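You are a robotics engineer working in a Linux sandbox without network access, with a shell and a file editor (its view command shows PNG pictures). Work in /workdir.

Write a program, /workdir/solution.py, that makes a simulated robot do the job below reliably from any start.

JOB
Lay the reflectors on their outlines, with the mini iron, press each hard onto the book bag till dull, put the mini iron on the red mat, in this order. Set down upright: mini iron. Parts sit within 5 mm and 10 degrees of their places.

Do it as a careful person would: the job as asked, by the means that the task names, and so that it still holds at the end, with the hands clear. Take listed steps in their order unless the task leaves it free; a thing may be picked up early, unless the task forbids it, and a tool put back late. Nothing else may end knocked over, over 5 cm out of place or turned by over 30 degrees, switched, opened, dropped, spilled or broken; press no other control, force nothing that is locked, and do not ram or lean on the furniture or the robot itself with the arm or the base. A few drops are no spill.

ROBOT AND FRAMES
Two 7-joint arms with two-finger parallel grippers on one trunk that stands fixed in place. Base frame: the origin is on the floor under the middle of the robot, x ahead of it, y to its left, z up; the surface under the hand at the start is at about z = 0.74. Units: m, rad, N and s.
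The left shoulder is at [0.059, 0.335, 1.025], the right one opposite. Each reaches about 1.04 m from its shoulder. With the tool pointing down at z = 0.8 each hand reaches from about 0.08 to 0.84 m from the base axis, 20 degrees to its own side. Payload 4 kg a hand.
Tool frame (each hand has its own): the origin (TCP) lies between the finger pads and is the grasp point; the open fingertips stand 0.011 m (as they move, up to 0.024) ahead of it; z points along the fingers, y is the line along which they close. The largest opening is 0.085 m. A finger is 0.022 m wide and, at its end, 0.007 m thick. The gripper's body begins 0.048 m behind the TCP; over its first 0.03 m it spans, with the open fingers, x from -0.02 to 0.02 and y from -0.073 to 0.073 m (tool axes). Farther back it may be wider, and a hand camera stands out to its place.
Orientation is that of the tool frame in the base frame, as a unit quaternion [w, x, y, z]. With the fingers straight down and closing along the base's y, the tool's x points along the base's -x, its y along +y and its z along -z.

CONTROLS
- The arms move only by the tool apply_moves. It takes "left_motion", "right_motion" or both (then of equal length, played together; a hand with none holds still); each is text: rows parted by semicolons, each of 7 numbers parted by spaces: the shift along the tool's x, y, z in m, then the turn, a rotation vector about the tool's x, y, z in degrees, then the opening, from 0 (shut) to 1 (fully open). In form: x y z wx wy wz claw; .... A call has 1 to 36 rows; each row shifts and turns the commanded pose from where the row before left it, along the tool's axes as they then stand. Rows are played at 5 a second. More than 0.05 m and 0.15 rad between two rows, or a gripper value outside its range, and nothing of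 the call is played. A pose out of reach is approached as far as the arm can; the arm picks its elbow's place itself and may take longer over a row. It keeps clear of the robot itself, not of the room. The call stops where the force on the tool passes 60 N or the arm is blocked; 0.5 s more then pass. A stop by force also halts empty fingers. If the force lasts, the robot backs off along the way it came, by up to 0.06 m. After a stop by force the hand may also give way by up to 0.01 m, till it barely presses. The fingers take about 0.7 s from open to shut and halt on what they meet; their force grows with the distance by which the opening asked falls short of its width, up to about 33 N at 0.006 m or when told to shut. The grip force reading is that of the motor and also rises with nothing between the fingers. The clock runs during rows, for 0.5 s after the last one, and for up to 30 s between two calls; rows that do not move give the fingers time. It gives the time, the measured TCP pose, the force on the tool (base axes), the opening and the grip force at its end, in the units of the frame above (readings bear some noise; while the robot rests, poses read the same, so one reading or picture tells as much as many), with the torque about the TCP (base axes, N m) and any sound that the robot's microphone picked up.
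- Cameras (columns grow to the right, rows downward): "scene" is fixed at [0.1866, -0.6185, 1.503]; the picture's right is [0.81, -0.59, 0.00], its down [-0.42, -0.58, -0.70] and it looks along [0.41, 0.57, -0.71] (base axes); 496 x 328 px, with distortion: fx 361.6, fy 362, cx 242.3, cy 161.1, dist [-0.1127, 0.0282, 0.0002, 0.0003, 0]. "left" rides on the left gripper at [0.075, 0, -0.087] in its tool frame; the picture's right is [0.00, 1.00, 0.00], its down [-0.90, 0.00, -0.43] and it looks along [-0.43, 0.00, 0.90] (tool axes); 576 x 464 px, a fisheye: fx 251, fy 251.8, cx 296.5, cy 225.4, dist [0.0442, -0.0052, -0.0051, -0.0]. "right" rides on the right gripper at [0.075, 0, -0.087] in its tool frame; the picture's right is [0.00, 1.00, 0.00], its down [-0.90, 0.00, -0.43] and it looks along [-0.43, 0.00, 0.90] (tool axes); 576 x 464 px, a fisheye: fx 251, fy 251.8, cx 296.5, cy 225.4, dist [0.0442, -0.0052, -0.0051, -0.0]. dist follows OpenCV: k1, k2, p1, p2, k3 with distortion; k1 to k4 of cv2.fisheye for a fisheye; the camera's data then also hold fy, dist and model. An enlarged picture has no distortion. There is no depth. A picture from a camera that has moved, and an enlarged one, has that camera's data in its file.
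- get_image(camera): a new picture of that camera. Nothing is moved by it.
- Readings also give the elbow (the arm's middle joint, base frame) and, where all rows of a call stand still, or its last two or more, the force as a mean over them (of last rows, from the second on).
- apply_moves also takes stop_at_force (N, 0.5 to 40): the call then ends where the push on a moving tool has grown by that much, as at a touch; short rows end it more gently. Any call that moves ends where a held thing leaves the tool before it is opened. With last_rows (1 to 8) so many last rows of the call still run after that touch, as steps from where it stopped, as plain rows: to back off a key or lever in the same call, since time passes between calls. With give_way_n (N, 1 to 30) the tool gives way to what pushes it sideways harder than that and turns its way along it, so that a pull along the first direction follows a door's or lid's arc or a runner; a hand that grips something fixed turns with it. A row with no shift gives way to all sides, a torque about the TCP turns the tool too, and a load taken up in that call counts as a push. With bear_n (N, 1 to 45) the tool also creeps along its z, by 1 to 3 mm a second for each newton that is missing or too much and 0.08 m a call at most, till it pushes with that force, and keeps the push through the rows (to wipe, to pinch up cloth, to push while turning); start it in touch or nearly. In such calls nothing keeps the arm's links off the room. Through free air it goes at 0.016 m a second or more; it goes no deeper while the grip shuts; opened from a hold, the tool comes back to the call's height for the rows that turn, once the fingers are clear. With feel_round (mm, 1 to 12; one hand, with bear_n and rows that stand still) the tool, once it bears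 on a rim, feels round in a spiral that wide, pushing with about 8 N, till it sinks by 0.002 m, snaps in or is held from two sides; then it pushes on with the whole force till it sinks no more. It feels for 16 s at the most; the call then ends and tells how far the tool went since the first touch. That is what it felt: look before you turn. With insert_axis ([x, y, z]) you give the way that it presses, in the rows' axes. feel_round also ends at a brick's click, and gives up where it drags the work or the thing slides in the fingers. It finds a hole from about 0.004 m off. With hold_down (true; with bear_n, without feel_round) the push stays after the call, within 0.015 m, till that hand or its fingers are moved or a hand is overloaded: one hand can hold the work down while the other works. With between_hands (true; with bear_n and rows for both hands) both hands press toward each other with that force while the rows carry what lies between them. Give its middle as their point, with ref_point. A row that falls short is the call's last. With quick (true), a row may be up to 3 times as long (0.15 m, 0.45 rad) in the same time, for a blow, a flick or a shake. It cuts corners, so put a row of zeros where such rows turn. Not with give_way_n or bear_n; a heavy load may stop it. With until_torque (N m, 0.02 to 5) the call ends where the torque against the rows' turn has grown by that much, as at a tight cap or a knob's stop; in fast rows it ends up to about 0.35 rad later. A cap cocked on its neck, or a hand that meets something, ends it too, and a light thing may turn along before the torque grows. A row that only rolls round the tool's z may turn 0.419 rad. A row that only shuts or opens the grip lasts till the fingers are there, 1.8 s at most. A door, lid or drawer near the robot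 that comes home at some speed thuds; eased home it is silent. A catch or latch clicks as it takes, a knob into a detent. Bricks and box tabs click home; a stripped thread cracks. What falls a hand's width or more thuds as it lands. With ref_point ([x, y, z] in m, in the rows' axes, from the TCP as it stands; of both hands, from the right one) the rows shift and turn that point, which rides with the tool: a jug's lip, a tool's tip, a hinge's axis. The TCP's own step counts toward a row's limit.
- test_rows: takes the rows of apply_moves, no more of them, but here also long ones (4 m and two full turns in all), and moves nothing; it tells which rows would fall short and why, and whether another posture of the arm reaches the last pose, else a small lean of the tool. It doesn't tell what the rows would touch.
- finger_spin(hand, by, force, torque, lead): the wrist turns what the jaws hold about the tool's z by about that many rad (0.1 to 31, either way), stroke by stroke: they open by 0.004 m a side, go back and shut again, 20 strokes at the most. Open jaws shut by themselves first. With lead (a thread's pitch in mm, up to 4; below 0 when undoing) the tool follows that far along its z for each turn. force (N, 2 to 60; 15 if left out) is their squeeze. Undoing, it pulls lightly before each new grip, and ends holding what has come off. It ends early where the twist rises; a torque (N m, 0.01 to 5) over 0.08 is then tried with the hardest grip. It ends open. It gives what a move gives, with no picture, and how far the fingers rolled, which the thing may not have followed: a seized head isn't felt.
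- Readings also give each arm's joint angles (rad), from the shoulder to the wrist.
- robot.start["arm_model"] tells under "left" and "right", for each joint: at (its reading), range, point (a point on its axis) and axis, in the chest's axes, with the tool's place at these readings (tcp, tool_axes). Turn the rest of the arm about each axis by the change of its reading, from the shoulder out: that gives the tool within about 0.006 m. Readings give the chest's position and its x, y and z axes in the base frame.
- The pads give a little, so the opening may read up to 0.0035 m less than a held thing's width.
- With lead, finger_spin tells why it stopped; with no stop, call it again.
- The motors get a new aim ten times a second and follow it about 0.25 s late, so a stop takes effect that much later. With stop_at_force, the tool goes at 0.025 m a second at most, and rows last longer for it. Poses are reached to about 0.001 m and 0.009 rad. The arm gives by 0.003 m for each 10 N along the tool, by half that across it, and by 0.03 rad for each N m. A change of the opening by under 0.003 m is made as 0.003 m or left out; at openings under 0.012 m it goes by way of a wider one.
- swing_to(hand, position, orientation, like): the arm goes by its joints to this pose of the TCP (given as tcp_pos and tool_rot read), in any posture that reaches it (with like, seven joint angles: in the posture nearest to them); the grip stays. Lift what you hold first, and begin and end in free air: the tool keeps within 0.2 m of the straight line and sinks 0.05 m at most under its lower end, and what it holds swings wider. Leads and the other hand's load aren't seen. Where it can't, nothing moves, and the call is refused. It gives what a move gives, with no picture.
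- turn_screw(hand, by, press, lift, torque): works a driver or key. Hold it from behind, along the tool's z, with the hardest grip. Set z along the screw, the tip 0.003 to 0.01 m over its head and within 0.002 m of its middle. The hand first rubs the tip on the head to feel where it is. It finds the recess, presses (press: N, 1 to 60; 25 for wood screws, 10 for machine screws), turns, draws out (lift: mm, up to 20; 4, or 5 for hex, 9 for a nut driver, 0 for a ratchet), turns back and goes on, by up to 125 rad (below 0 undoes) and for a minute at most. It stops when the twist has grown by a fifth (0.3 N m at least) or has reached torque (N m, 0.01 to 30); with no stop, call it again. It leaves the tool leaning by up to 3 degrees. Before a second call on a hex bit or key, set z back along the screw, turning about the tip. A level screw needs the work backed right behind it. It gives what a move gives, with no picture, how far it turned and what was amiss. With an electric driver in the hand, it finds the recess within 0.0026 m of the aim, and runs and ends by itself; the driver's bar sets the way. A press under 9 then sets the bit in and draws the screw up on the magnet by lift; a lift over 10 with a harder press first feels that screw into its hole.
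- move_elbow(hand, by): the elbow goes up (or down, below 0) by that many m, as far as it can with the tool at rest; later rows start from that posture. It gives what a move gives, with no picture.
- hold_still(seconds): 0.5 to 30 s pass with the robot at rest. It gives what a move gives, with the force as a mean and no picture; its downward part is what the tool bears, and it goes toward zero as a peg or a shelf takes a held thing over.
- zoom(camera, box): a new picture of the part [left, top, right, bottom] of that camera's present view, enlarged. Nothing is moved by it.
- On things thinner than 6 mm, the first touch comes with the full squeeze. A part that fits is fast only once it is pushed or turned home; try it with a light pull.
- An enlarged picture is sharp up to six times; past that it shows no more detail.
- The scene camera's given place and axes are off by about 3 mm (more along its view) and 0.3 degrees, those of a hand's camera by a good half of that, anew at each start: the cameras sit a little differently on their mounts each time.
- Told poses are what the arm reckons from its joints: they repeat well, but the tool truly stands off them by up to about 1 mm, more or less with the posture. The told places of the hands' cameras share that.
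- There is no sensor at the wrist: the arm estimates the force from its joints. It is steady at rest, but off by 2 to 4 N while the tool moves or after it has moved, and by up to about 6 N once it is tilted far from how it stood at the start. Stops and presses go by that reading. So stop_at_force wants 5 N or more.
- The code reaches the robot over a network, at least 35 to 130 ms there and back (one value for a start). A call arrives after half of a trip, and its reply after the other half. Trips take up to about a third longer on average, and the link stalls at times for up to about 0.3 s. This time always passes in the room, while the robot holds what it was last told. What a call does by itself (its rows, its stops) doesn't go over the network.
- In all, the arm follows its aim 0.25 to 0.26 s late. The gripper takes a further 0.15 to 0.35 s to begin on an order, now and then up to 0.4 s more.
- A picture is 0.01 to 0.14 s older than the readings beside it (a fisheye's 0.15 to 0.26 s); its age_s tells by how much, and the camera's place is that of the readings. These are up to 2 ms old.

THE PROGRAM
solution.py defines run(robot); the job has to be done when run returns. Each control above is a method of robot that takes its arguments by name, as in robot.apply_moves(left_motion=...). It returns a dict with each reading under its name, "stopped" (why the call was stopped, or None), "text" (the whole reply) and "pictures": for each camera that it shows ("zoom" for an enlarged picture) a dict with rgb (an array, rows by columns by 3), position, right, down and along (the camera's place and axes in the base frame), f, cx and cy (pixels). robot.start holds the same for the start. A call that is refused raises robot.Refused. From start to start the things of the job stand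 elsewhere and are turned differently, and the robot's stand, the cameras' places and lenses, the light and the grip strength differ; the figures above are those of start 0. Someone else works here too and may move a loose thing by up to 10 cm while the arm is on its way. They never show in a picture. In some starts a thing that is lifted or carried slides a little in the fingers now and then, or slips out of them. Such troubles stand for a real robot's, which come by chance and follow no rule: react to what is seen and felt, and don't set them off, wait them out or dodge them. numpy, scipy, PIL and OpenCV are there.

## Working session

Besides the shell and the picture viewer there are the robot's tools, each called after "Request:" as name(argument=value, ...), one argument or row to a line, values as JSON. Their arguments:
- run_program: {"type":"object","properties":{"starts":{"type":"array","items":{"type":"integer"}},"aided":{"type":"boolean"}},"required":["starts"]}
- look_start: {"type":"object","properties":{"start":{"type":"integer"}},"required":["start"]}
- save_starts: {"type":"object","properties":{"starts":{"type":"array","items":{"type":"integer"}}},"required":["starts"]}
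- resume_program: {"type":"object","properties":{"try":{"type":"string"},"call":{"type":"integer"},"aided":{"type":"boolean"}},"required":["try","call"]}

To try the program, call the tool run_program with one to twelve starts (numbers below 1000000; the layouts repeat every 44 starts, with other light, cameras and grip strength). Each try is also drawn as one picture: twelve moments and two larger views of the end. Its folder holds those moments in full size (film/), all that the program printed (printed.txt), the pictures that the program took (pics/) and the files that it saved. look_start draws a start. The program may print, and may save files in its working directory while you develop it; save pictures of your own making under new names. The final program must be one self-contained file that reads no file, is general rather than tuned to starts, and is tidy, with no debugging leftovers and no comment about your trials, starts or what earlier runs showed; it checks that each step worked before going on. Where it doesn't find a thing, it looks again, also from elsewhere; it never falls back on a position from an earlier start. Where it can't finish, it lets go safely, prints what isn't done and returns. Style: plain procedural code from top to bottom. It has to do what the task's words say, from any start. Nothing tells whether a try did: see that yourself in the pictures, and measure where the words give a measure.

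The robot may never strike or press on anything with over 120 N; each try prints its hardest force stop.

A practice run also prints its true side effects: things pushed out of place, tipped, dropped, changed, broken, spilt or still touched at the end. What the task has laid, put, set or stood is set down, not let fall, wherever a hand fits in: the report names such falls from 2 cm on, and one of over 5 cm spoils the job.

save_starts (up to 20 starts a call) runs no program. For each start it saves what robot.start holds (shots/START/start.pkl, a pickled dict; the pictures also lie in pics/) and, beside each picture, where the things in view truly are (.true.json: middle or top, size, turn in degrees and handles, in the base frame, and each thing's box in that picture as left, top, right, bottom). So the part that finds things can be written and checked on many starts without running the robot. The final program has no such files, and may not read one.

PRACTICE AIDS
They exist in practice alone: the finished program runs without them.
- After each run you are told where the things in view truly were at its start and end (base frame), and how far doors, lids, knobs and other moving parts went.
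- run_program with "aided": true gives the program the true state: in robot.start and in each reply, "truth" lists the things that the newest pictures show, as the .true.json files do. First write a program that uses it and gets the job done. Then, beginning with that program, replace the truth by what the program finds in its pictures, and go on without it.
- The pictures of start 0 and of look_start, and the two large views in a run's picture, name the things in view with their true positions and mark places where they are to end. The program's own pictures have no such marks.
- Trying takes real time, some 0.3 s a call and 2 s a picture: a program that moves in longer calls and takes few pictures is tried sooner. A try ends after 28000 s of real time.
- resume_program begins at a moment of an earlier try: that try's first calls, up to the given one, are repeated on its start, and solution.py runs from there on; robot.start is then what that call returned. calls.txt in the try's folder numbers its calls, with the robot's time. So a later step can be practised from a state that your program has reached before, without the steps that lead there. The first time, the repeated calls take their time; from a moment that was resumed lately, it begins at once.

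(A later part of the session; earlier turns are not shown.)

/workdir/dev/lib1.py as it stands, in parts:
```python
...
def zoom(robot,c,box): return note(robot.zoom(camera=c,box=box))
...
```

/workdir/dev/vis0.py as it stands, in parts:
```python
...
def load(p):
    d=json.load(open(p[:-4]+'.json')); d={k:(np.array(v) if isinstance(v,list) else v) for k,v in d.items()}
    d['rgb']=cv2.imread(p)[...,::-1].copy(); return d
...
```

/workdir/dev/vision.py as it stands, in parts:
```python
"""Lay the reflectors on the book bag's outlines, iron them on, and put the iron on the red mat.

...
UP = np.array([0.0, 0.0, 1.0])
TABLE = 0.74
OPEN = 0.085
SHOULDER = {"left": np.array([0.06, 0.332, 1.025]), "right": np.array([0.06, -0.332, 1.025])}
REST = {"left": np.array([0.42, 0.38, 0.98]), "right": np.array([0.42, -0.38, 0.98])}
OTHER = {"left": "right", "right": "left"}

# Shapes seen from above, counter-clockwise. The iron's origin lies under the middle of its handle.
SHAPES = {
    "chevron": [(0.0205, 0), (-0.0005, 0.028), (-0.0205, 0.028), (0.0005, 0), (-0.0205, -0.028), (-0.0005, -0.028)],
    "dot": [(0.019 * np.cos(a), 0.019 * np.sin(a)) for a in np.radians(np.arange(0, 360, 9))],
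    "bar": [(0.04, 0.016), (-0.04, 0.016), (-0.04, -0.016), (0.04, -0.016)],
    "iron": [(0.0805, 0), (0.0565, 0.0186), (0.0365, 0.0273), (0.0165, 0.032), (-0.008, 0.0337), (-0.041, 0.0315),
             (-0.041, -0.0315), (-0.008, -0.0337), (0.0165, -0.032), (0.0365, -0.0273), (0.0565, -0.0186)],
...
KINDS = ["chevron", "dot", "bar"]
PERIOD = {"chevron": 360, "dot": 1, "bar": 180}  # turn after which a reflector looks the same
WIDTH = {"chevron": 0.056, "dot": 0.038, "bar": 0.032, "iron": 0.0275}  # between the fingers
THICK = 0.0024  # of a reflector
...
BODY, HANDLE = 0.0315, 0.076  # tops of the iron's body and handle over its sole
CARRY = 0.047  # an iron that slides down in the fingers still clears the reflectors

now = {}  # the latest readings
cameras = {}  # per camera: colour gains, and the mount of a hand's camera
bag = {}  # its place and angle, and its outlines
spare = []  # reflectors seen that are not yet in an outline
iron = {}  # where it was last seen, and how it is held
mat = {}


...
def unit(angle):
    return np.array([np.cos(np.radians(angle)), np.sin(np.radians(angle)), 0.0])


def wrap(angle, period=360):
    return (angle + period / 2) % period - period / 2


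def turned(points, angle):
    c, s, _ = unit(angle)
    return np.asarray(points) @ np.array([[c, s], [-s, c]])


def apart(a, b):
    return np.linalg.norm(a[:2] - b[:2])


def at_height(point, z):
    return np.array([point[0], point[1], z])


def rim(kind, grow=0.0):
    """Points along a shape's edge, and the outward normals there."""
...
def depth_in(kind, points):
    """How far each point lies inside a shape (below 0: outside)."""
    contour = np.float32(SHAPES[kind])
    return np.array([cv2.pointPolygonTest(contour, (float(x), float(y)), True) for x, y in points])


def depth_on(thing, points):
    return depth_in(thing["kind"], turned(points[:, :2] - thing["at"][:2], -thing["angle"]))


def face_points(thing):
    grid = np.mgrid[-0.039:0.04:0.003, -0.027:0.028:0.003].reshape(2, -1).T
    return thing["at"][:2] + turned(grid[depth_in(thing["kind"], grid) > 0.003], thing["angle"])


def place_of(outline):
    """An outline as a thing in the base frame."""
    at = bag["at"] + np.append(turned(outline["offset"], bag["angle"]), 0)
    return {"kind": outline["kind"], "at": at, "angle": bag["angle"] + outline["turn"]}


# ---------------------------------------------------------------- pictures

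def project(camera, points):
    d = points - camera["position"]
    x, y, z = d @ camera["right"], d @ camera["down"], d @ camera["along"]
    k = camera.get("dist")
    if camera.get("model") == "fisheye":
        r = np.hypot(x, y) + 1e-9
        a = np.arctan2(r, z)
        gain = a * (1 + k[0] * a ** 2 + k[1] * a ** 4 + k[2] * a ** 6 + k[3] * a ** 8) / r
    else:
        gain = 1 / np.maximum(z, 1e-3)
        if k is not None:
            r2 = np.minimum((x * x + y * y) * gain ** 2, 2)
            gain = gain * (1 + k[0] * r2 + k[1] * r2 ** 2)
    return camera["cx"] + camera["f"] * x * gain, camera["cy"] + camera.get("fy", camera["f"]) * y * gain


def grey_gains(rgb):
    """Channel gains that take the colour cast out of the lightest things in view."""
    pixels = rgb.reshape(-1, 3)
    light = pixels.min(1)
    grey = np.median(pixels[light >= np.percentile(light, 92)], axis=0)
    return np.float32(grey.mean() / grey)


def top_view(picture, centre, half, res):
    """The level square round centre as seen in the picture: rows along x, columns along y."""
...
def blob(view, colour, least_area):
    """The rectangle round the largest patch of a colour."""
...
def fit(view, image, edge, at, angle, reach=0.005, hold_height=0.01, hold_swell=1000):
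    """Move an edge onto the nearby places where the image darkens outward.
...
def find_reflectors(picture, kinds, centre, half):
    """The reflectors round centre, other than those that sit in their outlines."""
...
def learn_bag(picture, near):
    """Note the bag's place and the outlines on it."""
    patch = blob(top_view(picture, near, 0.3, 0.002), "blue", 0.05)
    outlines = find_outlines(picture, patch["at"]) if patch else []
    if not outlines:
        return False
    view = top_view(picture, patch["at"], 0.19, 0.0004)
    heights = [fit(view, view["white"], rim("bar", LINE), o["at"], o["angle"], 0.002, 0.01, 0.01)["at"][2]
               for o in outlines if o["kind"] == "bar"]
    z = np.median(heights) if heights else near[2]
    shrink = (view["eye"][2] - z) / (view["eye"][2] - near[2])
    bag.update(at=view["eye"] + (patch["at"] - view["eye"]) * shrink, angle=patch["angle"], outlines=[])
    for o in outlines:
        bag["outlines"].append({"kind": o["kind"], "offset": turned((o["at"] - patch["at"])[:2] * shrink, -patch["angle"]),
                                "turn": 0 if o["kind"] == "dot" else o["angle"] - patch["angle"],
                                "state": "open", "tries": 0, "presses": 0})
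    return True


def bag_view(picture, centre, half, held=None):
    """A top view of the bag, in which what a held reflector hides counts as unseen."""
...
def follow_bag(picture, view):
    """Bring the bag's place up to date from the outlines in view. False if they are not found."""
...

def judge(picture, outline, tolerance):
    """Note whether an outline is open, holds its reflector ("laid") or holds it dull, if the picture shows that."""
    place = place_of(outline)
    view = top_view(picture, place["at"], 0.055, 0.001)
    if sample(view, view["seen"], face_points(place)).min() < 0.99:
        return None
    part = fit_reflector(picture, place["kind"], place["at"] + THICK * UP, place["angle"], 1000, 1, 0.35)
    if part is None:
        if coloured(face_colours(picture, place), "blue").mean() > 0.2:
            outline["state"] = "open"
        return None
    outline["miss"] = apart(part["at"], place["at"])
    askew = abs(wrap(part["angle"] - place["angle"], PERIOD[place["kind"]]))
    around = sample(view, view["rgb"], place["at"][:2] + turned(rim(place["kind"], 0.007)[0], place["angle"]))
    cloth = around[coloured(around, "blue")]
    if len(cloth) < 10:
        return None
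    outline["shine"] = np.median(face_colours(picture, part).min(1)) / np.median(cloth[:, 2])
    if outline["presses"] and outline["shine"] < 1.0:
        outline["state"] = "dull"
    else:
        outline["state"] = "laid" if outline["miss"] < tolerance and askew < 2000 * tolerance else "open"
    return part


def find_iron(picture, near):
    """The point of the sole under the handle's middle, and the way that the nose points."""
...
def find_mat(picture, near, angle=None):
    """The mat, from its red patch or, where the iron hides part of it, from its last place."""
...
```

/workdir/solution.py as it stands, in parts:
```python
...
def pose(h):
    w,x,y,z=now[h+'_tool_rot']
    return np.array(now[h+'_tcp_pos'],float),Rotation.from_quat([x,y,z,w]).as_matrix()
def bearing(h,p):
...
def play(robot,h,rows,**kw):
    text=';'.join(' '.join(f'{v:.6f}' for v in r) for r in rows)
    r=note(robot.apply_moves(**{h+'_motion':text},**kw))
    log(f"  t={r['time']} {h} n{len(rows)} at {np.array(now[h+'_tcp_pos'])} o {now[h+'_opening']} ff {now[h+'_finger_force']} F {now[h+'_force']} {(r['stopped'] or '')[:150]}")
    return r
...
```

```bash
cd /workdir/dev; cat > control.py <<'E'


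# ---------------------------------------------------------------- moving

def axes(heading, lean):
    c, s, _ = unit(lean)
    x, z = c * unit(heading) + s * UP, s * unit(heading) - c * UP
    return np.column_stack([x, np.cross(z, x), z])


def pose(hand):
    w, x, y, z = now[hand + "_tool_rot"]
    return np.array(now[hand + "_tcp_pos"], float), Rotation.from_quat([x, y, z, w]).as_matrix()


def attitude(hand):
    x = pose(hand)[1][:, 0]
    return np.degrees(np.arctan2(x[1], x[0])), np.degrees(np.arcsin(x[2]))


def bearing(hand, point):
    way = point - SHOULDER[hand]
    return np.degrees(np.arctan2(way[1], way[0]))


def overreach(hand, tcp, heading, lean):
    wrist = tcp - 0.3095 * axes(heading, lean)[:, 2]
    return np.linalg.norm(wrist - SHOULDER[hand]) - 0.72


def reaches(hand, tcp, heading, lean):
    return overreach(hand, tcp, heading, lean) < -0.01 and abs(wrap(heading - bearing(hand, tcp))) < 135


def tcp_for(spot, heading, lean, width):
    """Where the TCP is when the fingertips stand level with a spot and have it between their pads."""
    x, _, z = axes(heading, lean).T
    side = 1 if lean >= 0 else -1
    slope = max(np.tan(np.radians(abs(lean))), 0.01)
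    lowest_edge = spot - side * min(0.011, 0.0015 / slope - 0.0015 * slope) * unit(heading)
    length = np.sqrt(0.05715 ** 2 - (width / 2 - 0.0049) ** 2) - 0.03204  # the fingers swing forward as they shut
    return lowest_edge - length * z + side * 0.011 * x


def play(robot, hand, rows, **options):
    """True if the rows ran to their end."""
    for first in range(0, len(rows), 36):
        text = ";".join(" ".join(f"{value:.6f}" for value in row) for row in rows[first:first + 36])
        now.update(robot.apply_moves(**{hand + "_motion": text}, **options))
        if now["stopped"]:
            return False
    return True


def still(openings):
    return [[0, 0, 0, 0, 0, 0, opening / OPEN] for opening in openings]


def move(robot, hand, target, heading, lean, step=0.04):
    """Go straight to a pose and come to rest, drawing in where the line leaves the arm's reach."""
    start, frame = pose(hand)
    heading0, lean0 = attitude(hand)
    heading0, heading = (bearing(hand, p) + wrap(h - bearing(hand, p)) for p, h in ((start, heading0), (target, heading)))
    count = int(np.linalg.norm(target - start) / step + np.hypot(heading - heading0, lean - lean0) / 7) + 1
    rows, point = [], start
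    for share in np.arange(1, count + 1) / count:
        way = heading0 + share * (heading - heading0), lean0 + share * (lean - lean0)
        aim = start + share * (target - start)
        aim -= max(overreach(hand, aim, *way), 0) * unit(bearing(hand, aim))
        turn = Rotation.from_matrix(frame.T @ axes(*way)).as_rotvec(degrees=True)
        rows.append([*(frame.T @ (aim - point)), *turn, grip[hand] / OPEN])
        point, frame = aim, axes(*way)
    return play(robot, hand, rows + still([grip[hand]] * 2))


def rise(robot, hand, by, step=0.015, **options):
    count = int(abs(by) / step) + 1
    shift = pose(hand)[1].T @ UP * by / count
    return play(robot, hand, [[*shift, 0, 0, 0, grip[hand] / OPEN]] * count, **options)


def touch(robot, hand, height):
    """Go down to a light touch, expected with the TCP at this height. A touch well above that is tried twice."""
    for _ in range(2):
        if rise(robot, hand, min(height - pose(hand)[0][2], 0) - 0.03, 0.004, stop_at_force=6):
            return False
        if pose(hand)[0][2] < height + 0.008:
            break
    return True


def bear(robot, hand, force, openings):
    """Push straight down while the fingers go through these openings."""
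    grip[hand] = openings[-1]
    return play(robot, hand, still(openings), bear_n=force, insert_axis=(pose(hand)[1].T @ -UP).tolist())


def hop(robot, hand, target, heading, lean):
    """Take an empty hand to a pose, over everything on the board."""
    start = pose(hand)[0]
    if start[2] < CLEAR - 0.01:
        move(robot, hand, at_height(start, CLEAR), *attitude(hand))
    if target[2] < CLEAR - 0.01 and not move(robot, hand, at_height(target, CLEAR), heading, lean):
        return False
    return move(robot, hand, target, heading, lean)


def swing_to_rest(robot, hand):
    x, y, z, w = Rotation.from_matrix(axes(INWARD[hand], 0)).as_quat().tolist()
    try:
        now.update(robot.swing_to(hand=hand, position=REST[hand].tolist(), orientation=[w, x, y, z], like=POSTURE))
    except robot.Refused:
        hop(robot, hand, REST[hand], INWARD[hand], 0)


def rest(robot, hand):
    if np.linalg.norm(pose(hand)[0] - REST[hand]) > 0.03 and not hop(robot, hand, REST[hand], INWARD[hand], 0):
        swing_to_rest(robot, hand)


def travel(robot, hand, target, heading, lean, opening=OPEN):
    """Clear the way and bring an empty hand to a pose; if the arm gets stuck, once more from its place of rest."""
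    if OTHER[hand] not in held:
        rest(robot, OTHER[hand])
    grip[hand] = opening
    if hop(robot, hand, target, heading, lean):
        return True
    rest(robot, hand)
    swing_to_rest(robot, hand)
    return hop(robot, hand, target, heading, lean)


# ---------------------------------------------------------------- holding

def hold(hand, thing):
    """Note how a thing sits in a hand."""
    tcp, frame = pose(hand)
    held[hand].update(kind=thing["kind"], offset=frame.T @ (thing["at"] - tcp), turn=thing["angle"] - attitude(hand)[0])


def in_hand(hand):
    tcp, frame = pose(hand)
    return {"kind": held[hand]["kind"], "at": tcp + frame @ held[hand]["offset"],
            "angle": attitude(hand)[0] + held[hand]["turn"]}


def holding(hand):
    return hand in held and now[hand + "_opening"] > WIDTH[held[hand]["kind"]] - 0.0045


def landing(hand, level):
    """The TCP's height once the hand has come down with its load on a surface."""
    return level + held[hand]["height"]


def carry(robot, hand, point, heading, clearance):
    """Bring the held thing over a point. True if it arrives there in the hand."""
    lean = held[hand]["lean"]
    tcp = at_height(point - axes(heading, lean) @ held[hand]["offset"], landing(hand, point[2]) + clearance)
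    return holding(hand) and move(robot, hand, tcp, heading, lean, 0.025) and holding(hand)


def let_go(robot, hand, level=TABLE):
    """Set down what the hand holds, open it and lift it clear. False if the thing was gone before."""
    set_down = holding(hand) and touch(robot, hand, landing(hand, level)) and holding(hand)
    kind = held.pop(hand)["kind"]
    grip[hand] = WIDTH[kind] + (0.03 if kind == "iron" else 0.012)
    play(robot, hand, still([WIDTH[kind] + 0.003] * 3 + [grip[hand]] * 2))
    rise(robot, hand, 0.07 if kind == "iron" else 0.03)
    return set_down


# ---------------------------------------------------------------- looking round

def learn_cameras(pictures):
    for name, picture in pictures.items():
        cameras[name] = dict(picture, gains=grey_gains(picture["rgb"]))
    for hand in REST:
        tcp, frame = pose(hand)
        cameras[hand].update({axis: frame.T @ pictures[hand][axis] for axis in ("right", "down", "along")},
                             position=frame.T @ (pictures[hand]["position"] - tcp))


def look(robot, hand, centre, radius):
    """An enlarged picture round a point, from a hand's camera."""
    tcp, frame = pose(hand)
    camera, point = cameras[hand], frame.T @ (centre - tcp)
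    half = np.clip(camera["f"] * np.arctan(radius / np.linalg.norm(point - camera["position"])), 60, 170)
    middle = np.clip(project(camera, point), half, np.array(camera["rgb"].shape[1::-1]) - half)
    picture = robot.zoom(camera=hand, box=[int(v) for v in (*(middle - half), *(middle + half))])["pictures"]["zoom"]
    return dict(picture, rgb=picture["rgb"] * camera["gains"])


def look_down(robot, spot):
    """A picture from 0.3 m over a spot, by the free hand that gets there most easily."""
    choices = []
    for hand in (hand for hand in REST if hand not in held):
        for lean in range(5, 36, 5):
            tcp = spot - axes(0, lean) @ [0.041, 0, 0.211]
            strain = lean + 1000 * max(overreach(hand, tcp, 0, lean), 0) + 40 * abs(spot[1] - SHOULDER[hand][1])
            choices.append((strain + 60 * apart(pose(hand)[0], tcp), hand, lean, tcp))
    _, hand, lean, tcp = min(choices, key=lambda choice: choice[0])
    travel(robot, hand, tcp, 0, lean)
    return look(robot, hand, spot, 0.19)


def spots_round(hint):
    """The hint, then places to look at all over the table, those beside it first."""
    grid = [hint + [x, y, 0] for x in (0, -0.25, 0.15) for y in (0.3, -0.3, 0, 0.6, -0.6) if x or y]
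    grid = [spot for spot in grid if 0.3 < spot[0] < 0.85 and abs(spot[1]) < 0.7]
    return [hint] + sorted(grid, key=lambda spot: round(abs(spot[1] - hint[1]) + 3 * abs(spot[0] - hint[0]), 3))


def glimpse(robot, colour, z):
    """Where the scene camera sees a patch of a colour; if it sees none, the table straight ahead."""
    picture = robot.get_image(camera="scene")["pictures"]["scene"]
    picture = dict(picture, rgb=picture["rgb"] * cameras["scene"]["gains"])
    ahead = np.array([0.6, 0.0, z])
    patch = blob(top_view(picture, ahead, 0.6, 0.004), colour, 0.004)
    return patch["at"] if patch and abs(patch["at"][0] - ahead[0]) < 0.2 else ahead


def seek(robot, finder, hint):
    """Look round until the finder has found its thing from right above it."""
    for spot in spots_round(hint):
        found = finder(look_down(robot, spot), spot)
        if found and apart(found["at"], spot) > 0.035:
            spot = at_height(found["at"], spot[2])
            found = finder(look_down(robot, spot), spot)
        if found:
            return found
    return None


def note_spare(picture, spot):
    seen = find_reflectors(picture, KINDS, spot, 0.19)
    spare[:] = seen + [part for part in spare if abs(part["at"] - spot)[:2].max() > 0.14
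                       and all(apart(part["at"], other["at"]) > 0.02 for other in seen)]


def read_bag(picture, spot):
    """Follow the bag and, if the picture is taken from right above it, judge every outline."""
    if not follow_bag(picture, bag_view(picture, spot, 0.19)):
        return None
    if apart(bag["at"], spot) <= 0.035:
        for outline in bag["outlines"]:
            judge(picture, outline)
        note_spare(picture, spot)
    return bag


def outlines_that_are(state):
    return [outline for outline in bag["outlines"] if outline["state"] == state]


def to_fill():
    return [outline for outline in outlines_that_are("open") if outline["tries"] < MOST_TRIES]


def search(robot, hint=None):
    """Check the bag, then look round until a loose reflector is known for every open outline."""
    seek(robot, read_bag, bag["at"])
    spots = spots_round(bag["at"])[1:]
    if hint is not None and abs(hint - bag["at"])[:2].max() > 0.14:
        spots.insert(0, at_height(hint, bag["at"][2]))
    for spot in spots:
        if any(sum(o["kind"] == kind for o in to_fill()) > sum(p["kind"] == kind for p in spare) for kind in KINDS):
            note_spare(look_down(robot, spot), spot)


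def find_bag(robot):
    """Learn the bag's outlines; again from elsewhere if there are more reflectors than outlines."""
    hint = glimpse(robot, "blue", TABLE + 0.025)
    for side in (0, 120, 240):
        if not seek(robot, learn_bag, hint):
            break
        search(robot)
        if len(spare) <= len(bag["outlines"]):
            break
        hint = bag["at"] + 0.025 * unit(side)
    return bool(bag)


# ---------------------------------------------------------------- laying the reflectors

def grip_pose(part, turn, lean):
    """The TCP and the heading with which a hand pinches a reflector, clear of the rails that it may lie on."""
    heading = part["angle"] + turn
    offset = {"chevron": -0.0105 * unit(part["angle"]), "dot": 0, "bar": -0.028 * unit(heading)}[part["kind"]]
    return tcp_for(part["at"] + offset, heading, lean, WIDTH[part["kind"]]), heading


def other_reflectors(part=None):
    filled = [place_of(outline) for outline in bag["outlines"] if outline["state"] != "open"]
    return filled + [other for other in spare if other is not part]


def grips(hand, thing, lean, others):
    """The turns with which a hand can pinch a reflector at this place, each with a cost."""
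    found = []
    for turn in range(0, 360, 30 if thing["kind"] == "dot" else 180):
        tcp, heading = grip_pose(thing, turn, lean)
        if reaches(hand, tcp, heading, lean):
            middle = grip_pose(thing, turn, 0)[0]
            fingers = middle[:2] + turned([(x, side * (WIDTH[thing["kind"]] / 2 + y)) for x in (-0.011, 0, 0.011)
                                           for y in (0.003, 0.014) for side in (-1, 1)], heading)
            crowded = any(depth_on(other, fingers).max() > -0.001 for other in others if apart(other["at"], middle) < 0.09)
            found.append((turn, 100 * crowded + abs(wrap(heading - bearing(hand, tcp))) / 30))
    return found


def plan_grip(part, outline):
    """The hand, its lean, and its turn on the reflector where that lies and where it goes. Failures lead to others."""
    others, plans = other_reflectors(part), {}
    for hand in REST:
        for lean in range(-20, 41, 5):
            ends = grips(hand, place_of(outline), lean, others)
            for turn, cost in grips(hand, part, lean, others):
                cost += abs(lean) + 5 * apart(pose(hand)[0], part["at"]) + 20 * (turn % 180 != 0)
                for end_turn, end_cost in ends:
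                    if (end_turn - turn) % PERIOD[part["kind"]] == 0:
                        plan = (cost + end_cost + abs(wrap(end_turn - turn)) / 40, hand, lean, turn, end_turn)
                        plans[hand, turn] = min(plan, plans.get((hand, turn), plan))
    ranked = sorted(plans.values())
    return ranked[outline["tries"] // 2 % len(ranked)][1:] if ranked else None


def next_job():
    """A reflector, its outline and a grip: first those astray among the outlines, else by kind, far outlines first."""
    def order(pair):
        part, outline = pair
        way = apart(part["at"], place_of(outline)["at"])
        if any(apart(part["at"], place_of(other)["at"]) < 0.07 for other in bag["outlines"]):
            return -1, 0, way
        return KINDS.index(part["kind"]), apart(part["at"], bag["at"]), -way

    for part, outline in sorted(((p, o) for p in spare for o in to_fill() if p["kind"] == o["kind"]), key=order):
        plan = plan_grip(part, outline)
        if plan:
            return part, outline, plan
    return None


def find_again(picture, part):
    """A reflector close to where it was, with that one of its like angles which is nearest to the old one."""
    parts = find_reflectors(picture, [part["kind"]], part["at"], 0.07)
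    found = min(parts, key=lambda other: np.linalg.norm(other["at"] - part["at"]), default=None)
    if found is None or np.linalg.norm(found["at"] - part["at"]) > 0.025:
        return None
    return dict(found, angle=part["angle"] + wrap(found["angle"] - part["angle"], PERIOD[part["kind"]]))


def pick_up(robot, hand, part, lean, turn):
    width = WIDTH[part["kind"]]
    tcp, heading = grip_pose(part, turn, lean)
    if not travel(robot, hand, tcp + 0.03 * UP - 0.01 * unit(heading), heading, lean, width + 0.014):
        return False
    found = find_again(look(robot, hand, part["at"], 0.06), part)
    if found is None or abs(found["angle"] - part["angle"]) > 20:
        return False
    tcp, heading = grip_pose(found, turn, lean)
    if not (move(robot, hand, tcp + 0.012 * UP, heading, lean) and touch(robot, hand, tcp[2])):
        return False
    bear(robot, hand, 8, width + np.array([14, 14, 10, 10, 6, 6, 2, 2, -2, -7, -7]) / 1000)
    held[hand] = {"lean": lean, "height": tcp[2] - found["at"][2]}
    hold(hand, found)
    rise(robot, hand, landing(hand, bag["at"][2]) + LOW - pose(hand)[0][2], 0.005)
    return holding(hand)


def clear_corner(start, end):
    """Of the two ways between two points that run along and across the bag, the corner of the freer one."""
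    def crowding(corner):
        path = np.vstack([np.linspace(start, corner, 15), np.linspace(corner, end, 15)])
        return sum(max(depth_on(other, path).max() + 0.025, 0) for other in other_reflectors())

    leg = unit(bag["angle"]) * ((end - start) @ unit(bag["angle"]))
    return min((start + leg, end - leg), key=crowding)


def bring(robot, hand, outline, turn):
    """Carry the held reflector low, past the others, and line it up over its outline. Back if the bag has gone."""
    place, first_heading = place_of(outline), attitude(hand)[0]
    start, heading = at_height(in_hand(hand)["at"], place["at"][2]), place["angle"] + turn
    short = place["at"] - 0.025 * unit(heading)
    corner = clear_corner(start, short)
    if not (carry(robot, hand, corner, heading, LOW) and carry(robot, hand, short, heading, LOW)):
        return False
    picture = look(robot, hand, place["at"], 0.13)
    hold(hand, find_again(picture, in_hand(hand)) or in_hand(hand))
    if not follow_bag(picture, bag_view(picture, place["at"], 0.15, in_hand(hand))) and outline["tries"] == 1:
        carry(robot, hand, corner, heading, LOW)
        carry(robot, hand, start, first_heading, LOW)
        return False
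    place = place_of(outline)
    heading += wrap(place["angle"] - heading - held[hand]["turn"], PERIOD[place["kind"]])
    return carry(robot, hand, place["at"], heading, LOW)


def lay(robot, part, outline, plan):
    hand, lean, turn, end_turn = plan
    outline["tries"] += 1
    spare[:] = [other for other in spare if other is not part]
    arrived = pick_up(robot, hand, part, lean, turn) and bring(robot, hand, outline, end_turn)
    if hand in held and let_go(robot, hand, bag["at"][2] if arrived else TABLE) and arrived:
        heading = attitude(hand)[0]
        grip[hand] = OPEN
        move(robot, hand, at_height(pose(hand)[0] - 0.045 * unit(heading), CLEAR), heading, lean)
        picture = look(robot, hand, place_of(outline)["at"], 0.1)
        if follow_bag(picture, bag_view(picture, place_of(outline)["at"], 0.15)):
            judge(picture, outline)
    if outline["state"] == "open":
        search(robot, pose(hand)[0])


def lay_reflectors(robot):
    """Fill the open outlines, until a look at the whole bag shows none that can still be filled."""
    while True:
        if not next_job():
            search(robot)
        job = next_job()
        if not job:
            break
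        lay(robot, *job)
    for outline in to_fill():
        outline["tries"] = MOST_TRIES


# ---------------------------------------------------------------- the iron

def iron_tcp(sole, heading, lean):
    """The fingers flank the handle and stand on the iron's body, well behind its slider."""
    return tcp_for(sole + BODY * UP + 0.004 * unit(heading), heading, lean, WIDTH["iron"])


def iron_turns(hand, outline, lean, turn):
    """The angles to an outline at which the sole covers its reflector, each with a cost for what else it covers."""
    place, found = place_of(outline), []
    others = np.vstack([face_points(place_of(o))[::5] for o in bag["outlines"] if o is not outline] + [np.zeros(2)])
    for way in range(0, 360, 15):
        angle = place["angle"] + way
        sole = place["at"] - AHEAD * unit(angle)
        covers = depth_in("iron", turned(SHAPES[place["kind"]], -way) + [AHEAD, 0]).min() > 0.003
        if covers and reaches(hand, iron_tcp(sole, angle - turn, lean), angle - turn, lean):
            shared = (depth_on({"kind": "iron", "at": sole, "angle": angle}, others) > -0.003).sum()
            found.append((way, 5 * shared + abs(wrap(angle - turn - bearing(hand, sole)))))
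    return found


def plan_iron():
    """The hand, its lean and its turn on the handle with which it reaches the iron and the most reflectors."""
    hand, plans = "right" if mat["at"][1] < bag["at"][1] else "left", []
    for lean in range(15, 36, 5):
        for turn in (0, 180):
            heading = iron["angle"] - turn
            if reaches(hand, iron_tcp(iron["at"], heading, lean), heading, lean):
                missed = sum(not iron_turns(hand, outline, lean, turn) for outline in outlines_that_are("laid"))
                plans.append((100 * missed + lean + turn / 6, hand, lean, turn))
    return min(plans)[1:] if plans else None


def grip_handle(robot, hand, height):
    """Bring the fingertips down on the body of the standing iron, and shut them on its handle."""
    grip[hand] = 0.042
    play(robot, hand, still([grip[hand]] * 2))
    touch(robot, hand, height)
    grip[hand] = WIDTH["iron"] - 0.007
    play(robot, hand, still([grip[hand]] * 4))


def grasp_iron(robot):
    found = seek(robot, find_iron, iron["at"])
    iron.update(found or {})
    plan = found and plan_iron()
    if not plan:
        return
    hand, lean, turn = plan
    heading = iron["angle"] - turn
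    if not travel(robot, hand, iron_tcp(iron["at"], heading, lean) + 0.07 * UP, heading, lean, 0.06):
        return
    found = find_iron(look(robot, hand, iron["at"] + BODY * UP, 0.09), iron["at"])
    if not found or apart(found["at"], iron["at"]) > 0.02 or abs(wrap(found["angle"] - iron["angle"])) > 20:
        return
    heading = found["angle"] - turn
    tcp = iron_tcp(found["at"], heading, lean)
    if move(robot, hand, tcp + 0.06 * UP, heading, lean) and rise(robot, hand, -0.045, 0.005, stop_at_force=10):
        grip_handle(robot, hand, tcp[2])
        held[hand] = {"lean": lean, "height": tcp[2] - found["at"][2]}
        hold(hand, dict(found, kind="iron", at=at_height(found["at"], pose(hand)[0][2] - held[hand]["height"])))
        rise(robot, hand, CARRY)


def take_iron(robot):
    """The hand that holds the iron, taking it up first if none does. None if that fails."""
    for _ in range(4):
        for hand in [hand for hand in held if not holding(hand)]:
            iron["at"] = at_height(in_hand(hand)["at"], mat["at"][2])
            let_go(robot, hand)
        if held:
            break
        grasp_iron(robot)
    return next((hand for hand in held if holding(hand)), None)


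def check_hold(picture, hand):
    """Note where the iron has slid to in the fingers."""
    last, fits = in_hand(hand), []
    for sunk in (0, 0.015, 0.03):
        view = top_view(picture, last["at"] + (BODY - sunk) * UP, 0.1, 0.0005)
        fits.append(fit(view, view["white"], rim("iron"), last["at"], last["angle"], 0.008, 3))
    body = max(fits, key=lambda f: f["match"])
    if body["match"] > 0.45:
        hold(hand, dict(last, at=body["at"] - BODY * UP, angle=body["angle"]))


def over_outline(robot, hand, outline, way):
    place = place_of(outline)
    angle = place["angle"] + way
    return carry(robot, hand, place["at"] - AHEAD * unit(angle), angle - held[hand]["turn"], CARRY)


def press(robot, hand, outline, way):
    """Press one reflector, harder and longer if it has been pressed before. False if the work needs a new look."""
    if not over_outline(robot, hand, outline, way):
        return False
    picture = look(robot, hand, place_of(outline)["at"], 0.17)
    check_hold(picture, hand)
    if not follow_bag(picture, bag_view(picture, bag["at"], 0.19)) and not outline.get("doubted"):
        outline["doubted"] = True
        return False
    height = landing(hand, bag["at"][2] + THICK)
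    if not (over_outline(robot, hand, outline, way) and touch(robot, hand, height) and holding(hand)):
        return False
    if pose(hand)[0][2] > height + 0.01:
        grip_handle(robot, hand, height)
    bear(robot, hand, 44 if outline["presses"] else 35, [grip[hand]] * (54 if outline["presses"] else 36))
    outline["presses"] += 1
    return rise(robot, hand, CARRY) and holding(hand)


def over_mat(robot, hand):
    angle = held[hand]["turn"] + wrap(mat["angle"] - held[hand]["turn"] - bearing(hand, mat["at"]), 180) + bearing(hand, mat["at"])
    return carry(robot, hand, mat["at"] - MIDDLE * unit(angle), angle - held[hand]["turn"], CARRY)


def press_reflectors(robot):
    """Press what is laid and look at the result, until all is dull or a reflector has left its outline."""
    for _ in range(10):
        todo = [outline for outline in outlines_that_are("laid") if outline["presses"] < 4]
        hand = take_iron(robot) if todo and not to_fill() else None
        if hand is None:
            return
        while todo:
            choices = [(cost + 1000 * apart(place_of(o)["at"], in_hand(hand)["at"])
                        + abs(wrap(place_of(o)["angle"] + way - in_hand(hand)["angle"])) / 2, i, way)
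                       for i, o in enumerate(todo) for way, cost in iron_turns(hand, o, held[hand]["lean"], held[hand]["turn"])]
            if not choices:
                let_go_over_mat = over_mat(robot, hand)
                break
            _, i, way = min(choices)
            if not press(robot, hand, todo.pop(i), way):
                break
        hand = take_iron(robot)
        if hand:
            over_mat(robot, hand)
        seek(robot, read_bag, bag["at"])


def iron_on_mat(robot):
    found = seek(robot, find_iron, mat["at"])
    iron.update(found or {})
    mat.update(find_mat(look_down(robot, mat["at"]), mat["at"], mat["angle"]) or seek(robot, find_mat, mat["at"]) or {})
    miss = apart(iron["at"] + MIDDLE * unit(iron["angle"]), mat["at"])
    return bool(found) and miss < 0.0045 and abs(wrap(iron["angle"] - mat["angle"], 180)) < 7


def put_iron_back(robot):
    for _ in range(4):
        hand = take_iron(robot)
        if hand is None:
            break
        if over_mat(robot, hand):
            picture = look(robot, hand, mat["at"], 0.17)
            check_hold(picture, hand)
            mat.update(find_mat(picture, mat["at"], mat["angle"]) or {})
            if over_mat(robot, hand) and let_go(robot, hand, mat["at"][2]) and iron_on_mat(robot):
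                return True
    return False


# ---------------------------------------------------------------- the job

def do_job(robot):
    """Returns what is left undone."""
    for hand in ("right", "left"):
        swing_to_rest(robot, hand)
    if not find_bag(robot):
        return ["the bag's outlines were not found, so nothing is done"]
    undone = []
    for _ in range(4):
        lay_reflectors(robot)
        if not mat:
            mat.update(seek(robot, find_mat, glimpse(robot, "red", TABLE + 0.014)) or {})
            iron.update(mat)
        if not mat:
            undone = ["the red mat was not found, so the iron was not used"]
            break
        press_reflectors(robot)
        undone = [] if put_iron_back(robot) else ["the iron is not known to stand in the middle of the red mat"]
        if not to_fill():
            break
    undone += [f"a {o['kind']} is not in its outline" for o in outlines_that_are("open")]
    return undone + [f"a {o['kind']} is not pressed dull" for o in outlines_that_are("laid")]


def run(robot):
    for state in (now, cameras, bag, spare, iron, mat, held):
        state.clear()
    now.update(robot.start)
    grip.update(left=OPEN, right=OPEN)
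    learn_cameras(robot.start["pictures"])
    try:
        undone = do_job(robot)
    except robot.Refused as refusal:
        undone = [f"the job was broken off when a call was refused ({refusal})"]
    for hand in list(held):
        let_go(robot, hand)
    for hand in REST:
        rest(robot, hand)
    print("Not done: " + "; ".join(undone) if undone else "All reflectors are pressed on, and the iron is on its mat.")
E
python - <<'E'
import re
s=open('vision.py').read()
s=s.replace('''OTHER = {"left": "right", "right": "left"}
''','''INWARD = {"left": -90, "right": 90}
OTHER = {"left": "right", "right": "left"}
POSTURE = [-0.5, 0.3, -0.4, 1.6, 0.2, 1.2, 1.3]  # elbow up, wrist far from its stops
''')
s=s.replace('''CARRY = 0.047  # an iron that slides down in the fingers still clears the reflectors
''','''AHEAD, MIDDLE = 0.008, 0.018  # from under the handle to where the sole presses, and to the sole's middle
CLEAR = 0.88  # height at which an empty hand travels
LOW = 0.014  # of the fingertips over the bag while they carry a reflector
CARRY = 0.047  # of the iron: if it slides down in the fingers, it still clears the reflectors
MOST_TRIES = 8  # at one outline
''')
s=s.replace('''iron = {}  # where it was last seen, and how it is held
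mat = {}
''','''iron, mat = {}, {}  # where they were last seen
grip = {}  # per hand: the opening asked
held = {}  # per hand that has taken a thing: how that sits in it
''')
s=s.replace('''    if not outlines:
        return False
''','''    if not outlines:
        return None
''').replace('''"tries": 0, "presses": 0})
    return True''','''"tries": 0, "presses": 0})
    return bag''')
s=s.replace('def judge(picture, outline, tolerance):','def judge(picture, outline):').replace('outline["miss"] < tolerance and askew < 2000 * tolerance','outline["miss"] < 0.0033 and askew < 6')
open('vision.py','w').write(s.rstrip('\n')+'\n')
E
cat > debug.py <<'E'


# ================= debug harness
import pickle, copy, time, traceback
np.set_printoptions(precision=4, suppress=True, linewidth=220)
LOG = open('log.txt', 'w'); PICS = []; TRUTH = {}; DEPTH = [0]
def log(*a): print('  ' * DEPTH[0] + ' '.join(str(x) for x in a), file=LOG, flush=True)
def brief(x):
    if isinstance(x, dict):
        if 'rgb' in x: return '<pic>'
        if 'outlines' in x: return f"<bag {x['at']} {x['angle']:.1f} {''.join(o['state'][0] for o in x['outlines'])}>"
        if 'state' in x: return f"<O {x['kind']} {place_of(x)['at'][:2].round(3)} {x['state']} t{x['tries']} p{x['presses']} miss {1000*x.get('miss',0):.1f} shine {x.get('shine',0):.2f}>"
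        if 'at' in x: return f"<{x.get('kind','')} {x['at']} {x['angle']:.1f} m{x.get('match',0):.2f}>"
    if isinstance(x, (list, tuple)): return '[' + ', '.join(brief(v) for v in x) + ']'
    if isinstance(x, (float, np.floating)): return f'{x:.4g}'
    if isinstance(x, Proxy): return ''
    return str(x)
def traced(name, enter=True, after=None):
    f = globals()[name]
    def g(*a, **k):
        if enter: log('>', name, brief(a)); DEPTH[0] += 1
        try: r = f(*a, **k)
        finally:
            if enter: DEPTH[0] -= 1
        log('<', name, brief(r), after(*a) if after else '')
        return r
    globals()[name] = g
def true_of(name): return [(t['centre'], t['yaw'], t['tilt']) for t in TRUTH.get('t', []) if t['name'] == name and 'centre' in t]
def nearest_true(kind, at):
    ts = true_of('mini iron' if kind == 'iron' else 'reflective ' + kind)
    return min(ts, key=lambda t: np.linalg.norm(np.array(t[0]) - at), default='')
class Proxy:
    def __init__(s, r): s.r = r; s.start = r.start; s.Refused = r.Refused; s.n = 0
    def __getattr__(s, name):
        def call(**k):
            r = getattr(s.r, name)(**k); s.n += 1
            if 'truth' in r: TRUTH['t'] = r['truth']
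            if name in ('zoom', 'get_image'):
                p = dict(r['pictures']['zoom' if name == 'zoom' else k['camera']])
                p.update(n=s.n, hand=k['camera'], gains=cameras[k['camera']]['gains'], truth=r.get('truth'), bag=copy.deepcopy(bag), mat=copy.deepcopy(mat),
                         held={h: in_hand(h) for h in held}, tag=[f.name for f in traceback.extract_stack() if f.name in TAGS][-1])
                PICS.append(p); log('#', s.n, name, k, 'pic', len(PICS) - 1, p['tag'])
            else:
                h = k.get('hand') or ('left' if 'left_motion' in k else 'right')
                opt = {a: b for a, b in k.items() if a in ('bear_n', 'stop_at_force')}
                log('#', s.n, f"t={r['time']} {name[:5]} {h} {r[h + '_tcp_pos']} o {r[h + '_opening']} F {r[h + '_force']} q {np.round(r[h + '_joint angles'], 1)}", opt or '', (r['stopped'] or '')[:110])
            return r
        return call
TAGS = ['glimpse', 'look_down', 'pick_up', 'bring', 'lay', 'grasp_iron', 'press', 'put_iron_back']
for _n in ('find_bag', 'search', 'lay', 'pick_up', 'bring', 'grasp_iron', 'press', 'put_iron_back', 'iron_on_mat', 'let_go', 'grip_handle'): traced(_n)
traced('follow_bag', False, lambda *a: brief(bag) + str(true_of('book bag')))
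traced('judge', False, lambda p, o: brief(o) + str(nearest_true(o['kind'], place_of(o)['at'])))
traced('find_again', False, lambda p, q: brief(q) + str(nearest_true(q['kind'], q['at'])))
traced('note_spare', False, lambda *a: brief(spare))
traced('check_hold', False, lambda p, h: brief(in_hand(h)) + str(held[h]['offset']) + str(true_of('mini iron')))
traced('find_iron', False, lambda *a: str(true_of('mini iron')))
traced('find_mat', False, lambda *a: str(true_of('red mat')))
for _n in ('learn_bag', 'glimpse', 'plan_iron'): traced(_n, False)
_run = run
def run(robot):
    try: _run(Proxy(robot))
    finally: pickle.dump(PICS, open('pics.pkl', 'wb'))
E
cat > build.sh <<'E'
#!/bin/bash
cd /workdir/dev; cat vision.py control.py > core.py
if [ "$1" = final ]; then cp core.py ../solution.py; else cat core.py debug.py $1 > ../solution.py; fi
python -c "import ast;ast.parse(open('/workdir/solution.py').read())"
E
chmod +x build.sh; ./build.sh; python - <<'E'
import sys;sys.path.insert(0,'/workdir/dev')
import pickle,json,numpy as np,time
from core import *
import core
np.set_printoptions(precision=3,suppress=True)
out=[]
for s in range(48):
    st=pickle.load(open(f'/workdir/shots/{s}/start.pkl','rb'));now.update(st);learn_cameras(st['pictures'])
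    T=json.load(open(f'/workdir/shots/{s}/pics/000_scene.true.json'))['things']
    class R:
        def get_image(self,camera): return st
    b=[t for t in T if t['name']=='book bag'];m=[t for t in T if t['name']=='red mat' and 'centre' in t]
    gb=glimpse(R(),'blue',0.765);gm=glimpse(R(),'red',0.754)
    out.append(f"{s}:{apart(gb,np.array(b[0]['centre'])):.2f}/{apart(gm,np.array(m[0]['centre'])) if m else -1:.2f}")
print(' '.join(out))
E
```

```text
0:0.03/0.00 1:0.02/0.04 2:0.01/0.27 3:0.03/0.01 4:0.02/0.00 5:0.07/0.00 6:0.02/0.00 7:0.02/0.01 8:0.03/0.02 9:0.01/0.27 10:0.02/0.04 11:0.02/0.04 12:0.02/0.00 13:0.01/0.01 14:0.01/0.01 15:0.02/0.00 16:0.02/0.00 17:0.02/0.00 18:0.02/0.01 19:0.02/0.05 20:0.02/0.03 21:0.02/0.00 22:0.02/0.00 23:0.01/0.01 24:0.03/0.02 25:0.04/0.02 26:0.01/0.01 27:0.02/0.01 28:0.02/0.00 29:0.02/0.00 30:0.02/0.01 31:0.02/0.01 32:0.01/0.01 33:0.05/0.00 34:0.02/0.00 35:0.02/0.04 36:0.02/0.01 37:0.02/0.01 38:0.01/0.03 39:0.03/0.01 40:0.02/0.01 41:0.02/0.01 42:0.02/0.03 43:0.02/0.02 44:0.02/0.02 45:0.02/0.32 46:0.05/0.00 47:0.02/0.37
```

Request:
run_program(
  starts=[0],
  aided=true,
)

```text
start 0: the program ran to its end; ended at 597 s after 278 calls; force stops 0; side effects: none; picture: runs/015_start0/film.png
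truly, at the start (base frame, m): book bag middle [0.654, -0.13, 0.756], turned -90.0 degrees; reflective chevron middle [0.657, 0.233, 0.757], turned -90.0 degrees; reflective chevron middle [0.657, 0.165, 0.757], turned -90.0 degrees; reflective chevron middle [0.657, 0.097, 0.757], turned -90.0 degrees; reflective dot middle [0.572, 0.21, 0.757], turned -90.0 degrees; reflective dot middle [0.572, 0.12, 0.757], turned -90.0 degrees; reflective bar middle [0.747, 0.233, 0.757], turned -90.0 degrees; reflective bar middle [0.747, 0.165, 0.757], turned -90.0 degrees; reflective bar middle [0.747, 0.097, 0.757], turned -90.0 degrees; mini iron middle [0.641, -0.42, 0.792], turned 0.0 degrees; red mat top [0.637, -0.42, 0.754], turned 0.0 degrees; mini iron slider middle [0.681, -0.42, 0.792], slid to 0.011 (shut 0.0, open 0.011); red mat middle [0.637, -0.42, 0.751], turned 0.0 degrees; reflector board middle [0.657, -0.13, 0.748], turned -90.0 degrees
truly, at the end (base frame, m): book bag middle [0.657, -0.129, 0.756], turned -90.0 degrees; reflective chevron middle [0.67, -0.074, 0.766], turned -90.0 degrees; reflective chevron middle [0.669, -0.128, 0.766], turned -90.0 degrees; reflective chevron middle [0.67, -0.183, 0.766], turned -90.0 degrees; reflective dot middle [0.669, -0.014, 0.766], turned -30.0 degrees; reflective dot middle [0.672, -0.243, 0.766], turned -150.0 degrees; reflective bar middle [0.591, -0.034, 0.766], turned 1.0 degrees; reflective bar middle [0.59, -0.129, 0.766], turned 180.0 degrees; reflective bar middle [0.591, -0.224, 0.766], turned -180.0 degrees; mini iron middle [0.638, -0.419, 0.792], turned 0.0 degrees; red mat top [0.638, -0.42, 0.754], turned 0.0 degrees; red mat middle [0.638, -0.42, 0.751], turned 0.0 degrees; mini iron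 slider middle [0.678, -0.419, 0.792], slid to 0.011 (shut 0.0, open 0.011); reflector board middle [0.658, -0.13, 0.748], turned -90.0 degrees
truly, parts that move: mini iron slider slides from 0 (shut) to 11 (open) mm: 11 at the start, 11 to 11 on the way, 11 at the end
All reflectors are pressed on, and the iron is on its mat.
```

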